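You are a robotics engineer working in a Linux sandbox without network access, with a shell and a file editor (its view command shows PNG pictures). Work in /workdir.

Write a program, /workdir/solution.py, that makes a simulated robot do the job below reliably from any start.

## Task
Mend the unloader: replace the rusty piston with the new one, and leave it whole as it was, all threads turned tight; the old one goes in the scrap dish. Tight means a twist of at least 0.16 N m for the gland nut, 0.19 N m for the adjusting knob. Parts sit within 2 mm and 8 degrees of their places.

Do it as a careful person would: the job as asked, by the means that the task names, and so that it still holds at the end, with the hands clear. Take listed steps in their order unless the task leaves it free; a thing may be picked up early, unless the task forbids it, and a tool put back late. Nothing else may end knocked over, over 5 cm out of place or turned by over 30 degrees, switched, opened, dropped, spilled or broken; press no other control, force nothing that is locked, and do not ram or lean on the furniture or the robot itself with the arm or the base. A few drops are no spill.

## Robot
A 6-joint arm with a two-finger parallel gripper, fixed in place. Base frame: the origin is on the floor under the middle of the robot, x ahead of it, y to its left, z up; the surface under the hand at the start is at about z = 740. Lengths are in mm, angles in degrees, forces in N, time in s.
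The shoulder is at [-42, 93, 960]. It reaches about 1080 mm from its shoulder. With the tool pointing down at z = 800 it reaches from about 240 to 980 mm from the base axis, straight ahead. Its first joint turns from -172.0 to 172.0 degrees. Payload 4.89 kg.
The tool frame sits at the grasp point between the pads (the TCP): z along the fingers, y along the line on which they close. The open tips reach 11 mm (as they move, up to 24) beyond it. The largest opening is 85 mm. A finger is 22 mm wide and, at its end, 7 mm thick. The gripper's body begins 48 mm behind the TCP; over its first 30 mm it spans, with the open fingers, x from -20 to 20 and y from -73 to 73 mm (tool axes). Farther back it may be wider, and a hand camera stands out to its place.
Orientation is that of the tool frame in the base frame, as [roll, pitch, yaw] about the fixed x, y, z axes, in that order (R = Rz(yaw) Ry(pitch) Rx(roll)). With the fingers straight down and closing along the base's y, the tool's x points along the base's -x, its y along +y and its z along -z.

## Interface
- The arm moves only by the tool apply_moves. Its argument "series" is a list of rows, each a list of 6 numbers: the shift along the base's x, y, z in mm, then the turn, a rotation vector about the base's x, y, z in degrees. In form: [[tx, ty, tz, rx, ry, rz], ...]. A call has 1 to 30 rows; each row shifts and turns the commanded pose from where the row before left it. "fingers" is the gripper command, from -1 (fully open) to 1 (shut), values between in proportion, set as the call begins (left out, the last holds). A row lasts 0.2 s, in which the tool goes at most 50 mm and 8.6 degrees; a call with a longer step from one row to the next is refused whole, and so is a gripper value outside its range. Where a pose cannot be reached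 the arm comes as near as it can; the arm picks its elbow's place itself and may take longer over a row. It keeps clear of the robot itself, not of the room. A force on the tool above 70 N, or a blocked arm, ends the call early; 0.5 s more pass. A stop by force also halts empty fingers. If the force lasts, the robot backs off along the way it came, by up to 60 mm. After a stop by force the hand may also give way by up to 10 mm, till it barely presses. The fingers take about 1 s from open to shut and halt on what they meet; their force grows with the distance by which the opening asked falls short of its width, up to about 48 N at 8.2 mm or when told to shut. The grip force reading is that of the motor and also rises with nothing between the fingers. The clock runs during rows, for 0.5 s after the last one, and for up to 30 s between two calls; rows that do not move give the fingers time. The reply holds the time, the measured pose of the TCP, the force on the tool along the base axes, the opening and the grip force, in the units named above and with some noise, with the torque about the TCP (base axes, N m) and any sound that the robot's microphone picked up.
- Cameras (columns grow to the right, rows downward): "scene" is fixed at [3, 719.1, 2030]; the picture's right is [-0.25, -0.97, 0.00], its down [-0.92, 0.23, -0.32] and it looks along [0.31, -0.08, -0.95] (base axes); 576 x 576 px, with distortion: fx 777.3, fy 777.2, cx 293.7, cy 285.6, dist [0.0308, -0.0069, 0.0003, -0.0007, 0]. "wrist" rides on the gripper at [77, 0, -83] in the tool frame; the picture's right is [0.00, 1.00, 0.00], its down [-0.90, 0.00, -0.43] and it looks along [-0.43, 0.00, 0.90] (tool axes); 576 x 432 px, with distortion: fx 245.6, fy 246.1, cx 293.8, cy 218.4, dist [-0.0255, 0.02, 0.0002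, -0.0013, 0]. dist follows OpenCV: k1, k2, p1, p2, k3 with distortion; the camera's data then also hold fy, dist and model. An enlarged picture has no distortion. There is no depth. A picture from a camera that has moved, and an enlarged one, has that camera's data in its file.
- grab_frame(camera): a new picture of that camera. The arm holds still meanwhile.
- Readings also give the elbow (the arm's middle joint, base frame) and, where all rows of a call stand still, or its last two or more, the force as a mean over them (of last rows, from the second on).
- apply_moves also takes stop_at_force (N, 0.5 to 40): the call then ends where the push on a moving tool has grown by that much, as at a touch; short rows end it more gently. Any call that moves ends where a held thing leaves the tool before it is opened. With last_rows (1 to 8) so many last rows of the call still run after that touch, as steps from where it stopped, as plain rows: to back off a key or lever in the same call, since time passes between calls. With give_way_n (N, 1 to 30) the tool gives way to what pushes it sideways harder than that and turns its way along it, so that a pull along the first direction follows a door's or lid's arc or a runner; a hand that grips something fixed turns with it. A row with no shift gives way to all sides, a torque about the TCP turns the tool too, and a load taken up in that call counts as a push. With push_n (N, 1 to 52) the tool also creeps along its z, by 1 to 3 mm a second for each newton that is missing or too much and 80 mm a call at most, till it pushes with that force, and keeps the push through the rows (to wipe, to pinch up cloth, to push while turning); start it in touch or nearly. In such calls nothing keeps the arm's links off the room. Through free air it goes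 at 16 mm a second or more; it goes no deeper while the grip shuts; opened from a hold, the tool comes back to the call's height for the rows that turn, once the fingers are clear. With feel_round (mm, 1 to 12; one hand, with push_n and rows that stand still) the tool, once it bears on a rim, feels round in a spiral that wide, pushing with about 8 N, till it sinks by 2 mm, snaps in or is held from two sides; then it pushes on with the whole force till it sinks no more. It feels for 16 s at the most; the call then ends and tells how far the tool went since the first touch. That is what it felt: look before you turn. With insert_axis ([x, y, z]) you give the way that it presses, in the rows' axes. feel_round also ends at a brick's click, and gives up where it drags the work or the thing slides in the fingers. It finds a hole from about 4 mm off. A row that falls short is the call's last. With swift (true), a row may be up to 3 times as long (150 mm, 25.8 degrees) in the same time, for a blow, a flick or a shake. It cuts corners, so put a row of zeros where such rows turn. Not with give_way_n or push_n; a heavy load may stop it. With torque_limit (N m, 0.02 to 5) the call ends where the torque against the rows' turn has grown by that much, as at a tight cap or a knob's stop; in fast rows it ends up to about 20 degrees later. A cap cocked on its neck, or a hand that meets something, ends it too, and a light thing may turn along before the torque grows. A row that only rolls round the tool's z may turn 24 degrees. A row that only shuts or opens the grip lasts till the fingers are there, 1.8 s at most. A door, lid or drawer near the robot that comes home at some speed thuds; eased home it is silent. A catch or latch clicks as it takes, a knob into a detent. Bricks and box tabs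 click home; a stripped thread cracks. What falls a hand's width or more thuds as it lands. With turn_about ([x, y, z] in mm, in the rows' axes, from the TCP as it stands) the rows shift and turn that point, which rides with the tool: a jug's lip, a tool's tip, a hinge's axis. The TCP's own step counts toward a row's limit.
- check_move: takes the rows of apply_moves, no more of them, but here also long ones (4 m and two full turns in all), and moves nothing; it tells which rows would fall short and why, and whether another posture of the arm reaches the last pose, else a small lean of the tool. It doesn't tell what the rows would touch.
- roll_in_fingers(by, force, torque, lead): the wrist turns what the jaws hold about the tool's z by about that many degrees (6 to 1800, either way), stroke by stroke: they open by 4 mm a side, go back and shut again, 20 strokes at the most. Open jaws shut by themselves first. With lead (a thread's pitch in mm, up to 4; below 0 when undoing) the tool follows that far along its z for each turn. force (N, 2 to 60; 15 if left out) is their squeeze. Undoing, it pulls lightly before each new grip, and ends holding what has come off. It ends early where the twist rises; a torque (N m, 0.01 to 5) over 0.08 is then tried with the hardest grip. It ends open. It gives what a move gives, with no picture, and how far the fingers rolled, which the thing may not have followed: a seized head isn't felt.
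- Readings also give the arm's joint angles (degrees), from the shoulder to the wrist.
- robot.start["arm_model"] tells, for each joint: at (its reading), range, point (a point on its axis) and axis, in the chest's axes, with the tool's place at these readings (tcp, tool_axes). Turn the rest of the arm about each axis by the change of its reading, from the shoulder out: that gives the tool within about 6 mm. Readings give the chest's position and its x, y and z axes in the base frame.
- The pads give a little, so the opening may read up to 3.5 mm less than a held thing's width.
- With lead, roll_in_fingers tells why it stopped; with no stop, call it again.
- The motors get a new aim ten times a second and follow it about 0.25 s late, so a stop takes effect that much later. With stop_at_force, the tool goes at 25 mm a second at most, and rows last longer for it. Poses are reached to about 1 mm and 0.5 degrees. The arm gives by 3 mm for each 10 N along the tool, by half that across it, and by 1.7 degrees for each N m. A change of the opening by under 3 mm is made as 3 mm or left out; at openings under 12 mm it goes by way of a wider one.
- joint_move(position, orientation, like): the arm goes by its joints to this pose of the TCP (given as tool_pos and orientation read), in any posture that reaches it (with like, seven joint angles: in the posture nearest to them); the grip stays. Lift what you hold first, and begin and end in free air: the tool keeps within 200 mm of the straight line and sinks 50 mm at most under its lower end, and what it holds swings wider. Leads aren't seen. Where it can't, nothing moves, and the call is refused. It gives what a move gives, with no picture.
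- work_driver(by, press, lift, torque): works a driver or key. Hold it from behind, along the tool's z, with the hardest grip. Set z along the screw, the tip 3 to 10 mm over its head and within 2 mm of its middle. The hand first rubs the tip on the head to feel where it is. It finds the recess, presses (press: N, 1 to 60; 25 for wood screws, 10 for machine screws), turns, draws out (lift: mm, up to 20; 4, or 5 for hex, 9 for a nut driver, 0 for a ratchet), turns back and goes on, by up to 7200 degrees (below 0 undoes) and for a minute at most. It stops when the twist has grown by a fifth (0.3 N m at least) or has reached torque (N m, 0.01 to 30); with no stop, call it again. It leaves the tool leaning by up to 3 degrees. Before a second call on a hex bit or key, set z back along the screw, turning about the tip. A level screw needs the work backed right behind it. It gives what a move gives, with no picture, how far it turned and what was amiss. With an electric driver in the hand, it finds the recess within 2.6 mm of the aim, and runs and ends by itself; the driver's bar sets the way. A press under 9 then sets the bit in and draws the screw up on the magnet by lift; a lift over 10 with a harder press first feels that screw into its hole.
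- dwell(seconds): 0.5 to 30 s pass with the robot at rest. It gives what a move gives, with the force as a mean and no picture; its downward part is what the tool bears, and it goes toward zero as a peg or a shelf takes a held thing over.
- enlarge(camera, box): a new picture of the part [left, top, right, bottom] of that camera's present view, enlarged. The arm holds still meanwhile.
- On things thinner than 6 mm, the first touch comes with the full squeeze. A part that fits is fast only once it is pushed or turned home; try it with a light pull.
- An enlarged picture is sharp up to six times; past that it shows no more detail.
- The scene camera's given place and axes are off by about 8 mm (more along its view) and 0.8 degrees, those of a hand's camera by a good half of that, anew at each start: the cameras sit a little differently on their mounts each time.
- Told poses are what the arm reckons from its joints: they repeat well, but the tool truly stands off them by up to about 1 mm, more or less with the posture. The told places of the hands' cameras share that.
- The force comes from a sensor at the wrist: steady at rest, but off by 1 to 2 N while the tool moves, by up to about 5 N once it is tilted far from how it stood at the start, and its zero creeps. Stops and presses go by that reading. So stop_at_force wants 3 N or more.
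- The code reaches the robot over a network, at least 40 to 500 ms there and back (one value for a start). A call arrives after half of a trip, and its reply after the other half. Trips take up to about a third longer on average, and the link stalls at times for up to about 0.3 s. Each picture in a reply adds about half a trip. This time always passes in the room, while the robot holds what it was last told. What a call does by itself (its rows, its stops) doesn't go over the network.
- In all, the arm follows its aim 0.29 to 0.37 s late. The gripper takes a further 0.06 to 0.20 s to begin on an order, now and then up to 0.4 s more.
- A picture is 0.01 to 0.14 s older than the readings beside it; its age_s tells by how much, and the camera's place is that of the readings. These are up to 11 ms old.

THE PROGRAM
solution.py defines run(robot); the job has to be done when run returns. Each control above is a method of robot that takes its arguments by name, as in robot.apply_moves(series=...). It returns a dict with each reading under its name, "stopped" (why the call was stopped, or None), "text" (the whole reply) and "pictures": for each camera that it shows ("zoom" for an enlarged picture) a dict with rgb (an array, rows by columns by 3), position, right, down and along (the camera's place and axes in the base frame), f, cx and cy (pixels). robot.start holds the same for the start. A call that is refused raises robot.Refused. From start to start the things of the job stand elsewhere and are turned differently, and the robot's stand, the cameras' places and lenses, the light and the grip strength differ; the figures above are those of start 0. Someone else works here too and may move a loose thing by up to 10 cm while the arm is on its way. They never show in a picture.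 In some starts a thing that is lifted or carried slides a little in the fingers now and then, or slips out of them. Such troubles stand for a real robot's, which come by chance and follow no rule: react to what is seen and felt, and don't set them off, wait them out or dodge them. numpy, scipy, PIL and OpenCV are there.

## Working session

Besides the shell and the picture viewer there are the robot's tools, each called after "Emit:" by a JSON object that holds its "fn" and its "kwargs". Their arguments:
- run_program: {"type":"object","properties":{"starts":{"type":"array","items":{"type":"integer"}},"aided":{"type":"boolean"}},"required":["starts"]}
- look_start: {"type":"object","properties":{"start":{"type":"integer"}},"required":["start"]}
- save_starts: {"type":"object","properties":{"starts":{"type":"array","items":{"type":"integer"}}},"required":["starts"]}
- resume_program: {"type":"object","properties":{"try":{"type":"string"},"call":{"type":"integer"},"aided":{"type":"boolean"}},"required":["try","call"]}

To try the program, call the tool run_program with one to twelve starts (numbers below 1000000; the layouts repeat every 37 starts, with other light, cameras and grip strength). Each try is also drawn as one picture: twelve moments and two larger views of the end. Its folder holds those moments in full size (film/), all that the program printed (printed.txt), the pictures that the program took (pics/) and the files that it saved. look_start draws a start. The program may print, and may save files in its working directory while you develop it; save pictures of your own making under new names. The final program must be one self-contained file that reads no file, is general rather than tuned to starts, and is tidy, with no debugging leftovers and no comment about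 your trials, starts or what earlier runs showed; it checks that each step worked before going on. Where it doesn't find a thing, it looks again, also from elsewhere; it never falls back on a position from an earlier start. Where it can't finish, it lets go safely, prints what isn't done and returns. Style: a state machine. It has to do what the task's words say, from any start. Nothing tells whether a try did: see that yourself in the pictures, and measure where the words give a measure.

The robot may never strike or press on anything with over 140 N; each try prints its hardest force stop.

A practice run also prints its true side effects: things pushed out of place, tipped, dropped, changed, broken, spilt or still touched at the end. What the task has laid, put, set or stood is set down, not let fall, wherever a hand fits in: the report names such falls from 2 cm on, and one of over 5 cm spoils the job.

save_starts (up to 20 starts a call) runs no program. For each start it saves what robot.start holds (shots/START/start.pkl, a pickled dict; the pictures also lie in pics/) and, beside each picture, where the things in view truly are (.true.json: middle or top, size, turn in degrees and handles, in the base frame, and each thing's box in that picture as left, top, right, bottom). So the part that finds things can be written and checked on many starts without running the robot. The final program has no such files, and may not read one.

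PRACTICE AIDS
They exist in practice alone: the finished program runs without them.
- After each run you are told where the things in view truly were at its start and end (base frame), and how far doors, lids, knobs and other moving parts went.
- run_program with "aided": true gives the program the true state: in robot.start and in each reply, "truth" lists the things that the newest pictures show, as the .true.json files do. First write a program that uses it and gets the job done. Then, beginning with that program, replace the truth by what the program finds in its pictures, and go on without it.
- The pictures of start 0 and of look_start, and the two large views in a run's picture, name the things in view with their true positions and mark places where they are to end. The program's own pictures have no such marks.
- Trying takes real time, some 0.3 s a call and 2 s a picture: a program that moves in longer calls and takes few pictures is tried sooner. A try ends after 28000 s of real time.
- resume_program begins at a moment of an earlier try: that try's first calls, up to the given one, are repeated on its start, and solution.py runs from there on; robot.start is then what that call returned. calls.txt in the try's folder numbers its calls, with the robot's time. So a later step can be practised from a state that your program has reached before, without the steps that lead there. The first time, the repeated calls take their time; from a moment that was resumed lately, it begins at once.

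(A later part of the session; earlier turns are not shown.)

```bash
cd /workdir && wc -l src/*.py && cat src/40_job.py
```

```text
  279 src/10_vision.py
   91 src/15_parts.py
  224 src/20_arm.py
  157 src/30_scene.py
  840 src/40_job.py
 1591 total


# ---------------------------------------------------------------------------------- seeing the parts

BENCH_GUESS = 740.0     # the bench top, roughly; a touch on the knob gives it exactly
LOOKOUT = 360.0         # height of the TCP over the bench while the room is still unknown
SAFE = 300.0            # height of the TCP at which the hand clears all that stands on the bench
CROSSING = 196.0        # height of the TCP at which the empty hand clears the whole valve
FLAT = np.eye(3)[:2]


def square(reach, step, heights=(0.0,)):
    return grid((FLAT[0], around(reach, step)), (FLAT[1], around(reach, step)), (UP, heights))


class Site:
    """The valve, the bench and the parts as far as they are known, and the looks that keep them so."""

    def __init__(self, arm):
        self.arm = arm
        self.stack, self.rusty, self.new = make_parts()
        self.parts = self.stack + [self.rusty, self.new]
        self.valve = None       # where the valve's axis meets the bench
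        self.bench = None
        self.dish = None        # (middle, heading)
        self.holder = None
        self.at_survey = []     # hulls of the parts as they stood in the survey's views

    def level_z(self, height):
        return self.valve[2] + height

    def on_axis(self, height):
        return self.valve + UP * height

    def on_valve(self, pose):
        return apart(pose.foot, self.valve) < 6 and pose.lean < 12

    def in_holder(self, part, pose):
        return part is self.new and pose.lean < 12 and (self.holder is None or apart(pose.foot, self.holder) < 12)

    def in_dish(self, point):
        middle, angle = self.dish
        return all(abs((point - middle) @ level(angle + 90 * i)) < DISH_HALF[i] for i in (0, 1))

    def placed(self, but):
        return [part for part in self.parts if part is not but and part.pose is not None]

    def obstacles(self, part):
        """The known things other than this part, as upright (x, y, radius, top) posts."""
        posts = [(*self.valve[:2], radius, self.level_z(top)) for radius, top in ((27, BODY_TOP), (56, 58), (64, 9))]
        if self.holder is not None:
            posts.append((*self.holder[:2], 28, self.level_z(HOLDER_TOP)))
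        if self.dish:
            middle, angle = self.dish
            for i, side, along in itertools.product((0, 1), (-1, 1), np.linspace(-1, 1, 15)):
                point = (middle + level(angle + 90 * i) * side * (DISH_HALF[i] - 2)
                         + level(angle + 90 * (1 - i)) * along * (DISH_HALF[1 - i] - 2))
                posts.append((*point[:2], 3, self.level_z(DISH_RIM)))
        for other in self.placed(part):
            for low, high, radius in other.shape.segments:
                for height in np.linspace(low, high, 2 + int((high - low) / 10)):
                    point = other.pose.point(height)
                    posts.append((*point[:2], radius, point[2] + radius * math.sin(math.radians(other.pose.lean))))
        return np.array(posts)

    def clutter(self, near):
        """The things nearby that are only known not to be bench, as posts."""
        points = self.bench.clutter()
        points = points[(apart(points, near) < 330) & (apart(points, self.valve) > 85)]
        if self.holder is not None:
            points = points[apart(points, self.holder) > 45]
        points = points[[not self.in_dish(self.dish[0] + (point - self.dish[0]) * 0.8) for point in points]]
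        return np.column_stack([points[:, :2], np.full((len(points), 2), (4.0, self.level_z(90)))])

    def clearance(self, point, axes, opening, posts):
        """The least gap between the hand at this pose and the posts, or the bench."""
        fingers, rest = hand_balls(opening)
        balls = np.vstack([fingers, rest])
        centres = point + balls[:, :3] @ axes.T
        gap = (centres[:, 2] - balls[:, 3])[len(fingers):].min() - self.valve[2]
        if len(posts):
            beside = apart(centres[:, None], posts) - posts[:, 2]
            over = centres[:, 2:] - posts[:, 3]
            outside = np.hypot(np.maximum(beside, 0), np.maximum(over, 0))
            gap = min(gap, (outside + np.minimum(np.maximum(beside, over), 0) - balls[:, 3:]).min())
        return gap

    def survey_views(self):
        """Four views from high up that between them show the bench all round the valve."""
        arm, views = self.arm, []
        home = arm.home(self.valve)
        arm.fingers(85)
        for inward, sideways, height, swing in ((80, 130, 310, 75), (200, 0, 310, 0), (80, -130, 310, -75), (30, 0, 260, 0)):
            point = self.on_axis(height) + level(home) * inward + level(home + 90) * sideways
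            arm.travel(arm.drawn_in([*point, home + swing, 0.0])[:3], home + swing, 0.0, self.level_z(310))
            views.append(arm.frame())
        return views

    def coloured(self, part, view):
        """A mask of the pixels that have the part's colour."""
        channel, least, most = part.colour
        tint = view.tint(1.5)[..., channel] - self.bench.colour[channel]
        return ((tint > least) & (tint < most)).astype(np.uint8)

    def is_part(self, part, fit, views, strict=1.0):
        """Whether a fitted (score, pose) is good enough, has the part's colour and is no other known part."""
        score, pose = fit
        twins = [other for other in self.placed(part) if other.shape == part.shape and other.colour == part.colour]
        if score < strict * part.match or any(np.linalg.norm(twin.middle(twin.pose) - part.middle(pose)) < 7 for twin in twins):
            return False
        inside = np.concatenate([self.coloured(part, view)[view.cover(part.hull(pose)[-1:]) > 0] for view in views])
        return inside.sum() > 0.33 * len(inside)

    def matcher(self, part, pose, views, free=False):
        """A matcher for the part near this pose. A coil goes by the outline of its colour, and a piston's head
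        is left out where the valve or the holder hides it."""
        if part.shape.coil:
            discs = [cv2.getStructuringElement(cv2.MORPH_ELLIPSE, (int(5 * view.scale(pose.foot)) | 1,) * 2) for view in views]
            views = [view.painted(cv2.morphologyEx(self.coloured(part, view), cv2.MORPH_CLOSE, disc))
                     for view, disc in zip(views, discs)]
        sunk = self.in_holder(part, pose) or (self.on_valve(pose) and part in (self.rusty, self.new))
        return Matcher(views, part.shape, 28.0 if sunk and not free else -1.0)

    def confirm(self, part, pose, reach=8.0):
        """Looks for the part close to this pose, or resting there in another way. Returns its pose, or None."""
        views = [self.arm.zoom(part.middle(pose), part.shape.size + reach + 2)]
        matcher = self.matcher(part, pose, views)
        if self.on_valve(pose):
            fit = matcher.fit([pose], square(1.8, 0.6), FLAT, [])
        else:
            fit = matcher.fit([pose], square(reach, 0.7), FLAT, [UP] if 12 < pose.lean < 168 else [])
            if part.found or fit[0] < 1.2 * part.match:
                other = self.fit_resting(part, part.middle(pose), views)
                fit = other if other[0] > fit[0] + 0.03 else fit
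        return fit[1] if self.is_part(part, fit, views) else None

    def height_on_valve(self, part, lowest, highest):
        """Looks for the part on the valve's axis with its foot between these heights. Returns its pose, or None."""
        arm, pose, views = self.arm, Pose.upright(self.on_axis(lowest)), []
        for yaw in sorted(arm.home(self.valve) + np.array([-60, 60]), key=lambda yaw: abs(yaw - arm.yaw)):
            arm.travel(self.on_axis(CROSSING), yaw, 0.0, self.level_z(CROSSING))
            views.append(arm.zoom(part.middle(pose) + UP * (highest - lowest) / 2,
                                  part.shape.size + (highest - lowest) / 3 + 8))
        shifts = square(1.8, 0.6, np.arange(0, highest - lowest + 0.1, 0.7))
        fit = self.matcher(part, pose, views).fit([pose], shifts, np.eye(3), [])
        return fit[1] if self.is_part(part, fit, views) and self.on_valve(fit[1]) else None

    def close_views(self, part, place):
        """Enlarged views of a place on the bench from two sides, or none if the arm cannot get near."""
        arm, views = self.arm, []
        home = arm.home(place)
        for inward in (0, 50, 100, 150, 200):
            point = at_height(place, self.level_z(SAFE)) + level(home) * inward
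            if arm.overreach(point, attitude(home)) < 0 and arm.can_reach(point, home, 0.0, point[2]):
                arm.fingers(85)
                for swing in (-55, 55):
                    arm.travel(point, home + swing, 0.0, point[2])
                    views.append(arm.zoom(place + UP * part.shape.size / 2, 1.3 * part.shape.size + 26))
                break
        return views

    def floors(self, part, pose):
        """The heights of what the part may rest on at this pose."""
        if self.in_holder(part, pose):
            return [HOLDER_FLOOR]
        if self.in_dish(part.middle(pose)):
            return [DISH_FLOOR]
        return [0.0, PLATE_TOP] if apart(part.middle(pose), self.valve) < 70 else [0.0]

    def resting_poses(self, part, place):
        """The ways the part can stand or lie on the bench with its middle at this place, in groups."""
        shape = part.shape
        standing = Pose.upright(at_height(place, self.valve[2]))
        groups = [[standing]]
        if not part.reversible and shape.radius > 10:
            groups.append([standing.turned([180, 0, 0], shape.height / 2)])
        angles = np.arange(0, 180 if part.reversible else 360, 360 / round(1.1 * shape.size + 12))
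        lying = [standing.turned(level(angle) * part.lying_lean, shape.height / 2) for angle in angles]
        return groups + [[pose.shifted(UP * (self.valve[2] - part.span(pose)[0])) for pose in lying]]

    def fit_resting(self, part, place, views):
        """The best (score, pose) of the part at rest near a place. Two views also tell its height and slant."""
        blur, stereo = 0.9 + part.shape.size / 45, len(views) > 1
        fits = []
        for poses in self.resting_poses(part, place):
            matcher, lying = self.matcher(part, poses[0], views), len(poses) > 1
            heights = (-4.0, 0.0, 4.0, 8.0) if stereo else self.floors(part, poses[0])
            spun = [spun for pose in poses for spun in matcher.spins(pose, 20)]
            coarse = matcher.scan(spun, square(14 + 0.5 * part.shape.size, 1.3 * blur, heights), blur)[:4]
            if not stereo:
                fits.append(matcher.fit(coarse, square(2.4, 0.8), FLAT, [UP] * lying, blur=0.8, keep=2))
                continue
            fits.append(matcher.fit(coarse, square(2.4, 0.8, around(2, 1)), np.eye(3), np.eye(3)[:3 * lying], blur=0.8, keep=2))
            if lying and part.shape.size > 30:
                pose = fits[-1][1]
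                propped = [pose.turned(level(heading(pose.axis) + 90) * sign * angle, end)
                           for sign, end in ((-1, 0.0), (1, part.shape.height)) for angle in range(8, 48, 8)]
                score, pose = matcher.fit(propped, square(7, 1.4, around(9, 3)), np.eye(3), np.eye(3), blur=1.0, keep=2)
                fits.append((score - 0.03, pose))
        return max(fits, key=lambda fit: fit[0])

    def fit_leaning(self, part, place, views):
        """The best (score, pose) of the part near a place at any slant, as when it leans on something."""
        shape = part.shape
        centred = Pose.upright(at_height(place, self.valve[2] - shape.height / 2))
        matcher, step = self.matcher(part, centred, views, free=True), 900 / (shape.size + 25)
        poses = [centred.turned(level(angle) * lean, shape.height / 2)
                 for lean in np.arange(step / 2, 95 if part.reversible else 180, step)
                 for angle in np.arange(0, 360, step / math.sin(math.radians(lean)))]
        top = BODY_TOP + 25 if apart(place, self.valve) < 60 else shape.size + 22
        coarse = matcher.scan(poses, square(21, 3, np.arange(5.0, top, 3.5)), 2.0)[:8]
        return matcher.fit(coarse, square(3, 1, around(3, 1)), np.eye(3), np.eye(3), blur=1.0)

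    def settled(self, part, pose):
        """A seen pose put down on what is under it, as heights are hard to see from afar."""
        seen = pose
        if abs(pose.lean - part.lying_lean) < 7:
            pose = pose.turned(level(heading(pose.axis) + 90) * (part.lying_lean - pose.lean), part.shape.height / 2)
        elif 10 < pose.lean < 170:
            return pose.shifted(UP * max(0.0, self.valve[2] - part.span(pose)[0]))
        drop = min((self.level_z(floor) - part.span(pose)[0] for floor in self.floors(part, pose)), key=abs)
        return pose.shifted(UP * drop) if drop > -13 else seen

    def examine(self, part, places, thorough=True):
        """Takes a close look at these places in turn. Returns the part's pose, or None."""
        looks = []
        for place in places:
            views = self.close_views(part, place)
            if views:
                looks.append((place, views))
                fit = self.fit_resting(part, place, views)
                if self.is_part(part, fit, views):
                    return self.settled(part, fit[1])
        for place, views in looks[:3] + looks[3:][-1:] if thorough else []:
            fit = self.fit_leaning(part, place, views)
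            if self.is_part(part, fit, views, strict=1.3):
                return self.settled(part, fit[1])
        return None

    def search(self, part):
        """Looks for a lost part: along its trail, on the valve, and then wherever the bench has changed."""
        pose = self.examine(part, [place for place in part.trail if apart(place, self.valve) > 25], thorough=False)
        pose = pose or self.height_on_valve(part, part.seat - 3, min(part.rim, part.seat + 25) + 2)
        if pose is not None:
            return pose
        views = self.survey_views()
        self.dish = self.bench.find_dish(views) or self.dish
        known = self.at_survey + [hull for other in self.placed(part) for hull in other.hull(other.pose)]
        places = self.bench.changes(views, known, part.shape.size / 2 + 2, self.dish[0])
        return self.examine(part, places + [self.holder] * (self.holder is not None) + [self.valve])

    def held_pose(self, part, believed):
        """The pose of the part in the fingers. A slide shows exactly; any other change only if it is plain."""
        view = self.arm.zoom(part.middle(believed) - UP * 6, part.shape.size + 14)
        matcher = self.matcher(part, believed, [view], free=True)
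        ahead, across, along = self.arm.axes.T
        slid = matcher.fit([believed], grid((UP, np.arange(-part.bite - 20, 6, 0.5))), [UP, across], [])
        turned = [believed.turned(across * angle, part.grip) for angle in around(30, 5)]
        moved = matcher.fit(turned, grid((ahead, around(9, 1)), (along, np.arange(-5, 22, 1.0))),
< truncated lines 267-572 >
...self.grip()

    def unscrew(self):
        """Undoes the part stroke by stroke until a light pull brings it along."""
        arm, part = self.arm, self.part
        start, slack = arm.yaw, arm.push
        stroke = 60 * int((arm.home(arm.aim) + 163 - start) / 60)
        for _ in range(math.ceil(part.thread / PITCH * 360 / stroke) + 4):
            arm.roll(start + stroke, PITCH * stroke / 360)
            part.pose = part.pose.shifted(UP * PITCH * stroke / 360)
            arm.rise(2.5, step=1.0, rest=3)
            if arm.push > slack - 2.8:
                part.pose = part.pose.shifted(UP * 2.5)
                return State.LIFT
            arm.rise(-2.5, rest=0)
            arm.fingers(2 * part.shape.radius + 12)
            arm.roll(start)
            slack = arm.push
            self.grip()
        raise Setback(f"the {part.name} did not come off")

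    def in_hand(self):
        """The carried part's pose in the room."""
        return Pose(self.arm.position + self.arm.axes @ self.held.foot, self.arm.axes @ self.held.axes)

    def note_in_hand(self, pose):
        axes = self.arm.axes
        self.held = Pose(axes.T @ (pose.foot - self.arm.position), axes.T @ pose.axes)

    def look_in_hand(self):
        self.note_in_hand(self.site.held_pose(self.part, self.in_hand()))

    def held_lean(self):
        """The tool tilt at which the carried part stands upright."""
        leans = [math.degrees(math.atan2(pose.axis[0], -pose.axis[2])) for pose in self.part.ways(self.held)]
        self.held = self.part.ways(self.held)[int(np.argmin(np.abs(leans)))]
        return min(leans, key=abs)

    def carry_height(self):
        """The TCP's z at which the carried part clears everything, however the tool is tilted."""
        return self.site.obstacles(self.part)[:, 3].max() + 22 + max(np.linalg.norm(self.held.foot), 24.0)

    def rise_with_load(self):
        return self.arm.climb(self.carry_height(), step=15.0)

    def lift(self):
        """Raises the part clear of everything and sees how it sits in the fingers."""
        arm, part = self.arm, self.part
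        self.note_in_hand(part.pose)
        grip, axis = self.held.point(part.grip), self.held.axis * (1, 0, 1)
        swing = Rotation.align_vectors([axis], [self.held.axis])[0].as_matrix()
        self.held = Pose(grip * (1, 0, 1) - swing @ self.held.axis * part.grip, swing @ self.held.axes)
        arm.load, part.pose, part.trail, part.found = part.width, None, (part.middle(part.pose),), False
        if not self.rise_with_load():
            raise Setback(f"the {part.name} was caught on the way up")
        self.look_in_hand()
        lean = self.held_lean()
        if self.step.goal is State.FIT and (self.carry_tilt(lean)[1] > 0 or part is not self.site.new and abs(lean) > 8):
            return State.PARK
        return self.step.goal

    # -- putting a part down

    def carry_to(self, options, hover):
        """Carries the part to hover so high over the first reachable (TCP, yaw, tilt, ...) option."""
        height = self.carry_height()
        option = self.reachable(options, height)
        self.arm.travel(option[0] + UP * hover, *option[1:3], height)
        self.look_in_hand()
        return option

    def tool_for(self, height, target, yaw, tilt):
        """The TCP that brings this height of the carried part's axis to the target."""
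        return target - attitude(yaw, tilt) @ self.held.point(height)

    def resting_z(self, floor, tilt):
        """The TCP's z at which the carried part or the fingers meet a floor."""
        axes = attitude(0, tilt)
        lowest = self.part.span(Pose(axes @ self.held.foot, axes @ self.held.axes))[0]
        return floor + max(-lowest, finger_depth(self.part.width, tilt))

    def release(self, top):
        """Opens the fingers and raises them over this z."""
        arm, part = self.arm, self.part
        arm.load = self.held = None
        arm.fingers(max(part.width, 2 * part.shape.radius) + (16 if part.width > 15 else 10))
        arm.climb(top + 16 + finger_depth(arm.opening, arm.tilt))

    def parking_places(self, tilt):
        """Bare places on the bench with room for the hand, best first, as (TCP, yaw, tilt, place)."""
        arm, site, part, bench = self.arm, self.site, self.part, self.site.bench
        places, room = bench.cells[::6, ::6].reshape(-1, 3), bench.room()[::6, ::6].ravel()
        posts = site.obstacles(part)
        gaps = (apart(places[:, None], posts) - posts[:, 2]).min(axis=1) - part.shape.radius
        away = apart(places, site.valve)
        merits = (np.minimum(gaps, 38) + np.minimum(room, 45) + 0.12 * np.minimum(room, 100) - 0.06 * away
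                  - 0.15 * np.maximum(apart(places, arm.shoulder) - 790, 0))
        usable = (room > part.shape.radius + 12) & (gaps > 12) & (away > 100) & np.array([not site.in_dish(p) for p in places])
        clutter, z, options = site.clutter(site.valve), self.resting_z(bench.z, tilt), []
        for i in [i for i in np.argsort(-merits) if usable[i]][:300:2]:
            for yaw in arm.home(places[i]) + (around(135, 45) if abs(tilt) > 8 else around(45, 45)):
                point = at_height(self.tool_for(part.shape.height / 2, places[i], yaw, tilt), z)
                axes, opening = attitude(yaw, tilt), 2 * part.shape.radius + 16
                merit = (merits[i] + 3 * min(site.clearance(point, axes, opening, posts), 14)
                         + min(site.clearance(point, axes, opening, clutter), 8) - 0.05 * abs(yaw - arm.home(point))
                         - 0.2 * arm.stretch(point, axes) - self.awkwardness(point, yaw, tilt))
                options.append((merit, point, yaw, tilt, places[i]))
        return [option[1:] for option in sorted(options, key=lambda option: -option[0])]

    def park(self):
        """Stands the part on a bare place; one that is upside down is first laid on its side."""
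        arm, site, part = self.arm, self.site, self.part
        _, yaw, _, place = self.carry_to(self.parking_places(self.carry_tilt(self.held_lean())[0]), 32)
        tilt = self.carry_tilt(self.held_lean())[0]
        z = self.resting_z(site.bench.z, tilt)
        arm.move(at_height(self.tool_for(part.shape.height / 2, place, yaw, tilt), z + 26), tilt=tilt, rest=0)
        felt = arm.touch(z)
        if felt and arm.position[2] > z + 3.5:
            self.look_in_hand()
            z = self.resting_z(site.bench.z, tilt)
        if not felt or arm.position[2] > z + 3.5:
            site.bench.block(place, 40)
            raise Setback(f"the {part.name} did not come down on the bench")
        pose = self.in_hand()
        upright = pose.lean < part.steady_lean + 3
        pose = Pose.upright(at_height(part.middle(pose), site.bench.z)) if upright else pose
        self.release(part.span(pose)[1])
        part.pose, part.trail = site.confirm(part, pose, 10.0), (part.middle(pose),)
        if part.pose is not None and part.pose.lean < 12 and self.step.goal is State.PARK:
            self.steps.pop(0)
        return State.NEXT_STEP

    def dish_poses(self):
        """The tool poses that lay the piston along the dish's middle, best first."""
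        arm, site, part = self.arm, self.site, self.part
        middle, angle = site.dish
        tilt, posts, options = self.carry_tilt(self.held_lean())[0], site.obstacles(part), []
        z = self.resting_z(site.level_z(DISH_FLOOR), tilt)
        for swing in (0, 180, -12, 12, 168, 192):
            yaw = arm.near_home(middle, angle + swing)
            toward_top = level(yaw) * np.sign((attitude(yaw, tilt) @ self.held.axis) @ level(yaw))
            point = at_height(self.tool_for(0.0, middle - toward_top * part.shape.height / 2, yaw, tilt), z)
            axes = attitude(yaw, tilt)
            merit = (3 * min(site.clearance(point, axes, part.width + 16, posts), 8) - 10 * (swing % 180 > 0)
                     + 0.5 * np.clip(site.clearance(point, axes, part.width + 16, site.clutter(middle)), -25, 8)
                     - 0.03 * abs(yaw - arm.home(point)) - self.awkwardness(point, yaw, tilt))
            options.append((merit, point, yaw, tilt))
        return [option[1:] for option in sorted(options, key=lambda option: -option[0])]

    def scrap(self):
        """Lays the rusty piston in the dish."""
        arm, site, part = self.arm, self.site, self.part
        for _ in range(4):
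            self.carry_to(self.dish_poses(), 50)
            was, dish = site.dish, site.bench.find_dish([arm.frame()])
            if dish is None:
                arm.travel(at_height(was[0], site.level_z(280)), arm.home(was[0]), 0.0, self.carry_height())
                dish = site.bench.find_dish([arm.frame()])
            site.dish = dish or was
            if dish and apart(dish[0], was[0]) < 12 and abs(wrap(2 * (dish[1] - was[1]))) < 20 and arm.aim[2] < site.level_z(200):
                break
        else:
            raise Failure("the scrap dish was not found")
        point, yaw, tilt = min(self.dish_poses(), key=lambda option: abs(option[1] - arm.yaw))
        arm.move(point + UP * 30, yaw, tilt, rest=0)
        if not arm.touch(point[2], beyond=10) or arm.position[2] > point[2] + 9:
            self.rise_with_load()
            self.step.picks += 1
            if self.step.picks > 10:
                raise Failure("the piston does not go into the dish")
            return State.SCRAP
        self.release(site.level_z(DISH_RIM))
        part.pose, part.trail, part.found = site.examine(part, [site.dish[0]]), (), True
        if part.pose is not None and site.in_dish(part.middle(part.pose)) and part.span(part.pose)[1] < site.level_z(DISH_RIM):
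            self.steps.pop(0)
        return State.NEXT_STEP

    def fit(self):
        """Lowers the part along the valve's axis. Where it is caught, it hops round until it goes on."""
        arm, site, part = self.arm, self.site, self.part
        home, posts, tilt = arm.home(site.valve), site.obstacles(part), self.held_lean()
        start, entry = part.seat + part.thread, STEM_TOP if part is not site.new else BODY_TOP
        options = [(self.tool_for(0.0, site.on_axis(start), yaw, tilt), yaw, tilt) for yaw in home + around(135, 45)]
        options.sort(key=lambda o: self.awkwardness(*o) + 0.02 * abs(o[1] - home) + 0.1 * arm.stretch(o[0], attitude(*o[1:]))
                     - (abs(tilt) > 8) * min(site.clearance(o[0], attitude(*o[1:]), part.width + 16, posts), 10))
        yaw = self.carry_to(options, entry + 22 - start)[1]
        hops = [(0.0, 0)] + [(part.play * ring, angle) for ring in (1, 2) for angle in range(0, 360, 60 // ring)]
        for count, (radius, angle) in enumerate(sorted(hops, key=lambda hop: (hop[0], abs(wrap(2 * hop[1]))))):
            tilt = self.held_lean()
            seated = self.tool_for(0.0, site.on_axis(start) + level(yaw + angle) * radius, yaw, tilt)
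            arm.move(at_height(seated, arm.aim[2]), tilt=tilt, rest=0)
            if count == 0 and entry > part.rim:
                arm.move(seated + UP * (part.rim + 8 - start), step=4.0, rest=0, stop_at_force=5)
            if not arm.press(seated[2] + part.rim - start, 5.0, beyond=4.0):
                arm.press(seated[2], 5.0)
            if arm.position[2] > seated[2] + 3 and count % 4 == 0:
                self.look_in_hand()
            if self.in_hand().foot[2] < site.level_z(start + 3):
                break
            arm.rise(4.0, rest=0)
        else:
            raise Setback(f"the {part.name} did not go on")
        if part.thread:
            return State.TIGHTEN
        self.release(site.level_z(STEM_TOP))
        return self.check_seat()

    def check_seat(self):
        site, part = self.site, self.part
        part.pose, part.trail = site.height_on_valve(part, part.seat - 4, part.seat + 9), ()
        if part.pose is not None and part.pose.foot[2] < site.level_z(part.seat + 3.5):
            part.pose = Pose.upright(site.on_axis(part.seat))
            self.steps.pop(0)
        return State.NEXT_STEP

    def twist(self):
        """The torque against tightening, as a mean of two readings at rest."""
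        first = self.arm.reading["torque"][2]
        self.arm.move()
        return (first + self.arm.reading["torque"][2]) / 2

    def tighten(self):
        """Screws the part down until it resists, then draws it up to its torque in small steps."""
        arm, site, part = self.arm, self.site, self.part
        home, left = arm.home(site.valve), part.thread
        grip = part.grip + fingertip(part.width) - part.bite
        arm.load, part.trail = None, ()
        arm.rise(-1.0, rest=0)
        for _ in range(math.ceil(part.thread / PITCH * 1.5) + 4):
            stroke = 60 * int((arm.yaw - home + 125) / 60)
            start = arm.yaw
            if stroke > 0 and not arm.roll(start - stroke, -PITCH * stroke / 360, spin=10.0, rest=0, torque_limit=0.1):
                for _ in range(18):
                    arm.roll(arm.yaw - 2)
                    if self.twist() > part.twist:
                        if left - PITCH * (start - arm.yaw) / 360 > 1.2 * PITCH:
                            raise Setback(f"the {part.name} came tight too early")
                        self.release(site.level_z(max(STEM_TOP, part.seat + part.shape.height)))
                        return self.check_seat()
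            left = max(left - PITCH * (start - arm.yaw) / 360, 0.0)
            arm.fingers(2 * part.shape.radius + 12)
            arm.roll(arm.yaw + 60 * int((home + 160 - arm.yaw) / 60))
            arm.move(site.on_axis(part.seat + left + grip), rest=0)
            self.grip()
        raise Setback(f"the {part.name} did not come tight")

    # -- the end

    def inspect(self):
        """A last look at the dish."""
        site = self.site
        site.dish = site.bench.find_dish(site.survey_views()) or site.dish
        pose = site.rusty.pose = site.examine(site.rusty, [site.dish[0]])
        if pose is None or not site.in_dish(site.rusty.middle(pose)):
            self.steps.append(Step(site.rusty, State.SCRAP))
            self.setbacks += 8
            if self.setbacks > 25:
                raise Failure("the rusty piston does not stay in the dish")
            return State.NEXT_STEP
        return State.WITHDRAW

    def withdraw(self):
        """Sets down what the hand still holds and takes it clear."""
        arm, site = self.arm, self.site
        if arm.load:
            arm.move(at_height(arm.aim, site.level_z(20)), step=3.0, rest=0, stop_at_force=3)
            self.release(site.level_z(KNOB_TOP))
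        arm.fingers(min(85.0, arm.opening + 16))
        height = (BENCH_GUESS if site.valve is None else site.valve[2]) + CROSSING
        point = at_height(arm.aim + level(arm.home(arm.aim)) * max(0.0, apart(arm.aim, arm.shoulder) - 600), height + 120)
        arm.travel(point, arm.home(point), 0.0, height)
        return State.DONE


def run(robot):
    Job(robot).run()
```

```bash
cd /workdir && cat src/20_arm.py src/15_parts.py
```

```text
# ---------------------------------------------------------------------------------- the arm

TILTS = (-35.0, 55.0)   # tilts at which camera and hand stay off the bench
WRIST_BACK = 242.0      # from the TCP back to the wrist
WRIST_OUT = 100.0       # from the forearm's end out to the wrist
WRIST_ASIDE = 134.0     # from the arm's plane to the wrist
ARM_LENGTH = 810.0      # upper arm and forearm, not quite stretched


class Setback(Exception):
    """A step went wrong in a way that calls for another try."""


class Failure(Exception):
    """The job cannot go on."""


def attitude(yaw, tilt=0.0):
    """Tool axes: fingers down, camera towards the heading yaw; a tilt swings the fingers that way."""
    return turn(UP * yaw) @ turn([180.0, 0.0, 0.0]) @ turn([0.0, tilt, 0.0])


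def fingertip(opening):
    """How far the fingertips reach beyond the TCP."""
    return float(np.interp(opening, (0, 26, 50, 70, 85), (23.8, 23.6, 21.3, 16.6, 10.5)))


def finger_depth(opening, tilt):
    """How far the lowest corner of the fingers is under the TCP."""
    return fingertip(opening) * math.cos(math.radians(tilt)) + 11 * abs(math.sin(math.radians(tilt)))


def hand_balls(opening):
    """The fingers and the rest of the hand as (x, y, z, radius) balls in the tool frame."""
    tip, half = fingertip(opening), opening / 2
    side = [(x, half + 3.5, tip - back, 3.5) for x in (-7.5, 0, 7.5) for back in (3.5, 11, 19)]
    side += [(x, half + 9, tip - 28, 9) for x in (-4, 4)] + [(0, half + 15, tip - 45, 14)]
    rest = [(0, half / 2 + 37, -36, 17), (0, 55, -56, 19), (0, 22, -70, 24)]
    body = [(0, 0, z, 42) for z in (-95, -130, -170)] + [(77, 0, -90, 30), (50, 0, -105, 25), (0, 0, -WRIST_BACK, 62)]

    def both(balls):
        return [(x, sign * y, z, radius) for x, y, z, radius in balls for sign in (-1, 1)]
    return np.array(both(side)), np.array(both(rest) + body)


class Arm:
    """Turns goals into rows. It keeps the commanded pose, from which the rows count."""

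    def __init__(self, robot):
        self.robot, self.reading = robot, robot.start
        start = robot.start
        chest_axes = np.array(start["chest axes"]).T
        self.shoulder = np.array(start["chest position"]) + chest_axes @ start["arm_model"]["point"][0]
        self.aim, self.aim_axes = self.position, self.axes
        self.yaw, self.tilt = self.near_home(self.aim, heading(self.axes[:, 0])), 0.0
        self.load = None        # width of what is being carried
        self.mount = np.zeros(6)
        self.lens = start["pictures"]["wrist"]
        told = View(self.lens)
        self.camera = (self.axes.T @ (told.eye - self.position), self.axes.T @ told.axes)

    @property
    def position(self):
        return np.array(self.reading["tool_pos"], float)

    @property
    def axes(self):
        return Rotation.from_euler("xyz", self.reading["orientation"], degrees=True).as_matrix()

    @property
    def opening(self):
        return self.reading["gripper_width"]

    @property
    def push(self):
        """The upward force on the tool."""
        return self.reading.get("mean force", self.reading["contact_force"])[2]

    def home(self, point):
        """The yaw that has the camera towards the robot, and the last joint in the middle of its range."""
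        return heading(point - self.shoulder) + 180.0

    def near_home(self, point, yaw):
        return self.home(point) + wrap(yaw - self.home(point))

    def overreach(self, point, axes):
        """How much too far out this pose is; below zero if there is reach to spare."""
        wrist = point - axes[:, 2] * WRIST_BACK
        pitch = math.atan2(-axes[:, 2] @ level(self.home(wrist)), -axes[2, 2])
        out = math.sqrt(max(apart(wrist, self.shoulder) ** 2 - WRIST_ASIDE ** 2, 0)) - WRIST_OUT * math.cos(pitch)
        up = wrist[2] - self.shoulder[2] - WRIST_OUT * math.sin(pitch)
        return out - math.sqrt(max(ARM_LENGTH ** 2 - up ** 2, 0))

    def stretch(self, point, axes):
        """By how much this pose is beyond easy reach."""
        return max(0.0, self.overreach(point, axes) + 35, 260 - apart(point - axes[:, 2] * WRIST_BACK, self.shoulder))

    def drawn_in(self, waypoint):
        """The waypoint, moved towards the robot as far as it takes to reach it."""
        point = np.array(waypoint[:3])
        excess = max(0.0, self.overreach(point, attitude(*waypoint[3:])))
        return np.array([*(point + level(self.home(point)) * excess), *waypoint[3:]])

    def rows(self, path):
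        """Rows through these (x, y, z, yaw, tilt) waypoints."""
        poses = [(self.aim, self.aim_axes)] + [(point[:3], attitude(*point[3:])) for point in path]
        return [[*map(float, p - p0), *map(float, Rotation.from_matrix(r @ r0.T).as_rotvec(degrees=True))]
                for (p0, r0), (p, r) in zip(poses, poses[1:])]

    def follow(self, path, **options):
        """Runs through the waypoints. Returns False if the arm was stopped on the way."""
        for first in range(0, len(path), 30):
            chunk, start = np.array(path[first:first + 30]), self.aim
            self.reading = self.robot.apply_moves(series=self.rows(chunk), **options)
            short = "out of reach" in self.reading["text"]
            stopped = short or self.reading["stopped"]
            if not stopped:
                self.aim, (self.yaw, self.tilt) = chunk[-1, :3], chunk[-1, 3:]
                self.aim_axes = attitude(self.yaw, self.tilt)
            elif "stop_at_force" in options and not short and "measured" not in stopped:
                way = (chunk[-1, :3] - start) / max(np.linalg.norm(chunk[-1, :3] - start), 1e-6)
                self.aim = start + way * ((self.position - start) @ way)
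                self.aim_axes = attitude(self.yaw, self.tilt)
            else:
                self.aim, self.aim_axes = self.position, self.axes
                middle = (self.yaw + chunk[-1, 3]) / 2
                self.yaw = middle + wrap(heading(self.axes[:, 1]) + 90 - middle)
                self.tilt = math.degrees(math.atan2(self.axes[:, 2] @ level(self.yaw), -self.axes[2, 2]))
            if self.load and self.opening < self.load - 5:
                self.load = None
                raise Setback("it slipped out of the fingers")
            if stopped:
                return False
        return True

    def move(self, to=None, yaw=None, tilt=None, step=30.0, spin=8.0, rest=1, **options):
        """A straight move in rows of at most step mm and spin degrees, and rest rows at its end."""
        start = np.array([*self.aim, self.yaw, self.tilt])
        end = np.array([*(self.aim if to is None else to), self.yaw if yaw is None else yaw,
                        self.tilt if tilt is None else tilt])
        count = math.ceil(max(1, np.linalg.norm((end - start)[:3]) / step, np.linalg.norm((end - start)[3:]) / spin))
        return self.follow([*np.linspace(start, end, count + 1)[1:], *[end] * rest], **options)

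    def rise(self, by, **options):
        return self.move(self.aim + UP * by, **options)

    def climb(self, z, step=30.0):
        """Rises to this z, if it is lower, as straight as the arm's reach allows."""
        heights = np.linspace(self.aim[2], z, 1 + math.ceil(max(z - self.aim[2], 0) / step))[1:]
        path = [self.drawn_in([*self.aim[:2], height, self.yaw, self.tilt]) for height in heights]
        return self.follow(path + path[-1:])

    def roll(self, yaw, by=0.0, spin=20.0, **options):
        """Turns the upright tool about its own axis, rising by so much meanwhile."""
        if abs(self.tilt) > 1.5:
            self.move(tilt=0.0, rest=0)
        return self.move(self.aim + UP * by, yaw, 0.0, spin=spin, **options)

    def fingers(self, opening):
        self.move(fingers=float(np.clip(1 - opening / 42.5, -1, 1)))

    def route(self, to, yaw, tilt, height):
        """Waypoints to a pose: up to the height, round the robot's base, and down."""
        def polar(point, z, *angles):
            return np.array([self.home(point), apart(point, self.shoulder), z, *angles])

        corners = [polar(self.aim, z, self.yaw, self.tilt) for z in (self.aim[2], max(self.aim[2], height))]
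        corners += [polar(to, z, yaw, tilt) for z in (max(to[2], height), to[2])]
        path = []
        for a, b in zip(corners, corners[1:]):
            length = math.hypot(math.radians(b[0] - a[0]) * max(a[1], b[1]), *(b - a)[1:3])
            count = math.ceil(max(length / 33, np.linalg.norm((b - a)[3:]) / 7.5) - 0.01)
            path += [self.drawn_in([*(self.shoulder - level(home) * radius)[:2], *rest])
                     for home, radius, *rest in np.linspace(a, b, count + 1)[1:]]
        return path + [np.array([*to, yaw, tilt])]

    def can_reach(self, to, yaw, tilt, height):
        if self.overreach(to, attitude(yaw, tilt)) > 5:
            return False
        path = self.route(to, yaw, tilt, height)
        path = path[::-1][::math.ceil(len(path) / 30)][::-1]
        return not self.robot.check_move(series=self.rows(path)).get("would fall short")

    def travel(self, to, yaw, tilt, height):
        """Goes to a pose through free air, crossing at this height or more."""
        if not self.follow(self.route(to, yaw, tilt, height)) or np.linalg.norm(self.position - to) > 6:
            raise Setback("the arm did not get where it was sent")
        self.aim = self.aim + 0.3 * (self.position - self.aim)
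        drift = Rotation.from_matrix(self.axes @ self.aim_axes.T).as_rotvec(degrees=True)
        self.aim_axes = turn(0.3 * drift) @ self.aim_axes

    def touch(self, z, force=3.0, slow=5.0, beyond=6.0):
        """Sinks towards a contact expected at this z of the TCP. Returns True once something is felt."""
        if self.aim[2] > z + slow + 1:
            if not self.move(at_height(self.aim, z + slow), step=4.0, rest=0, stop_at_force=force + 2):
                return True
        return not self.move(at_height(self.aim, min(z, self.aim[2]) - beyond), step=1.2, rest=0, stop_at_force=force)

    def press(self, z, force, beyond=6.0):
        """Like touch, but pushes again for as long as that gets it further. Returns True if it is held up."""
        last = math.inf
        while last - self.position[2] > 0.8:
            last = self.position[2]
            if not self.touch(z, force, 4.0, beyond):
                return False
        return True

    def frame(self):
        return View(self.robot.grab_frame(camera="wrist")["pictures"]["wrist"], self.mount)

    def zoom_picture(self, point, half):
        """An enlarged wrist picture that covers half mm each way round this point."""
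        right, down, along = (self.axes @ self.camera[1]).T
        view = View({**self.lens, "position": self.position + self.axes @ self.camera[0],
                     "right": right, "down": down, "along": along}, self.mount)
        size = np.array(view.rgb.shape[1::-1], float)
        box = size * np.clip(2 * half * view.scale(point) / size[1], 1 / 6, 1)
        corner = np.clip(view.project(point) - box / 2, 0, size - box)
        return self.robot.enlarge(camera="wrist", box=[int(v) for v in (*corner, *(corner + box))])["pictures"]["zoom"]

    def zoom(self, point, half):
        return View(self.zoom_picture(point, half), self.mount)


# ---------------------------------------------------------------------------------- the valve's parts

BODY_TOP = 82.0
STEM_TOP = 150.0
KNOB_TOP = 156.0
PITCH = 1.5
DISC_RADIUS = 13.0      # the red disc on the knob
DISC_PROUD = 0.8        # how far it shows above the knob's top
PLATE_TOP = 8.0         # the plate that the valve is bolted to
HOLDER_FLOOR = 3.0      # the new piston stands head down in a holder
HOLDER_TOP = 22.0
DISH_HALF = (70.0, 45.0)
DISH_FLOOR = 4.0
DISH_RIM = 25.0

# Colours as (channel, least, most) of the tint against the bench's: see View.tint.
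BLACK, RUSTY, BRIGHT = (0, -9.0, -0.55), (1, 0.14, 9.0), (1, -0.45, 0.1)
GREY, BLUE, BRASS = (2, -0.12, 0.42), (2, 0.45, 9.0), (2, -9.0, -0.18)


@dataclass(eq=False)
class Part:
    name: str
    shape: Shape
    colour: tuple
    match: float            # least edge score that counts as seeing it
    width: float            # between the pads
    grip: float             # height on the part that the pads aim at
    bite: float             # how far the fingertips pass that height
    seat: float             # height of its foot in the whole valve
    rim: float              # height at which its foot is caught if it misses
    play: float = 1.8       # how far off the axis it still goes on
    thread: float = 0.0     # length of its thread
    twist: float = 0.0      # torque that it is tightened to, N m
    reversible: bool = False
    pose: Pose = None       # None while it is in the hand or lost
    trail: tuple = ()       # places to look first if it is lost
    found: bool = False     # its pose comes from a search and is not sure yet

    def middle(self, pose):
        return pose.point(self.shape.height / 2)

    def ways(self, pose):
        """The poses that are the same thing as this one."""
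        flipped = pose.turned(pose.axes[:, 0] * 180, self.shape.height / 2)
        return [pose, flipped] if self.reversible else [pose]

    def hull(self, pose):
        """Points round each segment of the part: segments x points x 3."""
        ring = np.array([level(angle) for angle in range(0, 360, 20)])
        ends = [np.vstack([ring * radius + UP * low, ring * radius + UP * high])
                for low, high, radius in self.shape.segments]
        return pose.foot + np.array(ends) @ pose.axes.T

    @property
    def lying_lean(self):
        """Its lean when it lies on its side."""
        taper = self.shape.segments[0][2] - self.shape.segments[-1][2] if self.shape.hexagon < 0 else 0.0
        return 90 + math.degrees(math.atan2(taper, 0.75 * self.shape.height))

    @property
    def steady_lean(self):
        """The lean up to which it comes to stand when it is let go."""
        return 0.6 * math.degrees(math.atan2(self.shape.segments[0][2], self.shape.height / 2))

    def span(self, pose):
        """Its lowest and highest z."""
        z = np.append(self.hull(pose)[..., 2], [pose.foot[2], pose.point(self.shape.height)[2]])
        return z.min(), z.max()


def make_parts():
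    """The parts over the piston in the order in which they come off, the rusty piston and the new one."""
    def washer(name, seat):
        return Part(name, Shape(9, ((0.2, 8.8, 12.9),), bore=5.1), GREY, 0.24, width=26, grip=4.5, bite=3,
                    seat=seat, rim=STEM_TOP, reversible=True)

    def piston(name, colour):
        return Part(name, Shape(95, ((0, 20.5, 7.5), (20.5, 93.8, 4.5)), rings=((95, 2.9),)), colour, 0.18,
                    width=9, grip=77, bite=12, seat=55, rim=BODY_TOP)

    knob = Part("adjusting knob", Shape(86, ((0.5, 50, 23.2), (50, 83.4, 24.8)), rings=((86 + DISC_PROUD, DISC_RADIUS),)),
                BLACK, 0.15, width=50, grip=68, bite=25, seat=70, rim=BODY_TOP, play=1.0, thread=6.0, twist=0.28)
    spring = Part("valve spring", Shape(30, ((1.8, 28.4, 10.6),), coil=True), BLUE, 0.16, width=22, grip=15, bite=11,
                  seat=105, rim=STEM_TOP, reversible=True)
    nut = Part("gland nut", Shape(19, ((0, 5.6, 7.4), (5.6, 19, 15.5)), bore=4.85, hexagon=1), BRASS, 0.22,
               width=27, grip=12, bite=5, seat=77, rim=STEM_TOP, thread=4.5, twist=0.24)
    return ([knob, washer("top washer", 135), spring, washer("lower washer", 96), nut],
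            piston("rusty piston", RUSTY), piston("new piston", BRIGHT))
```

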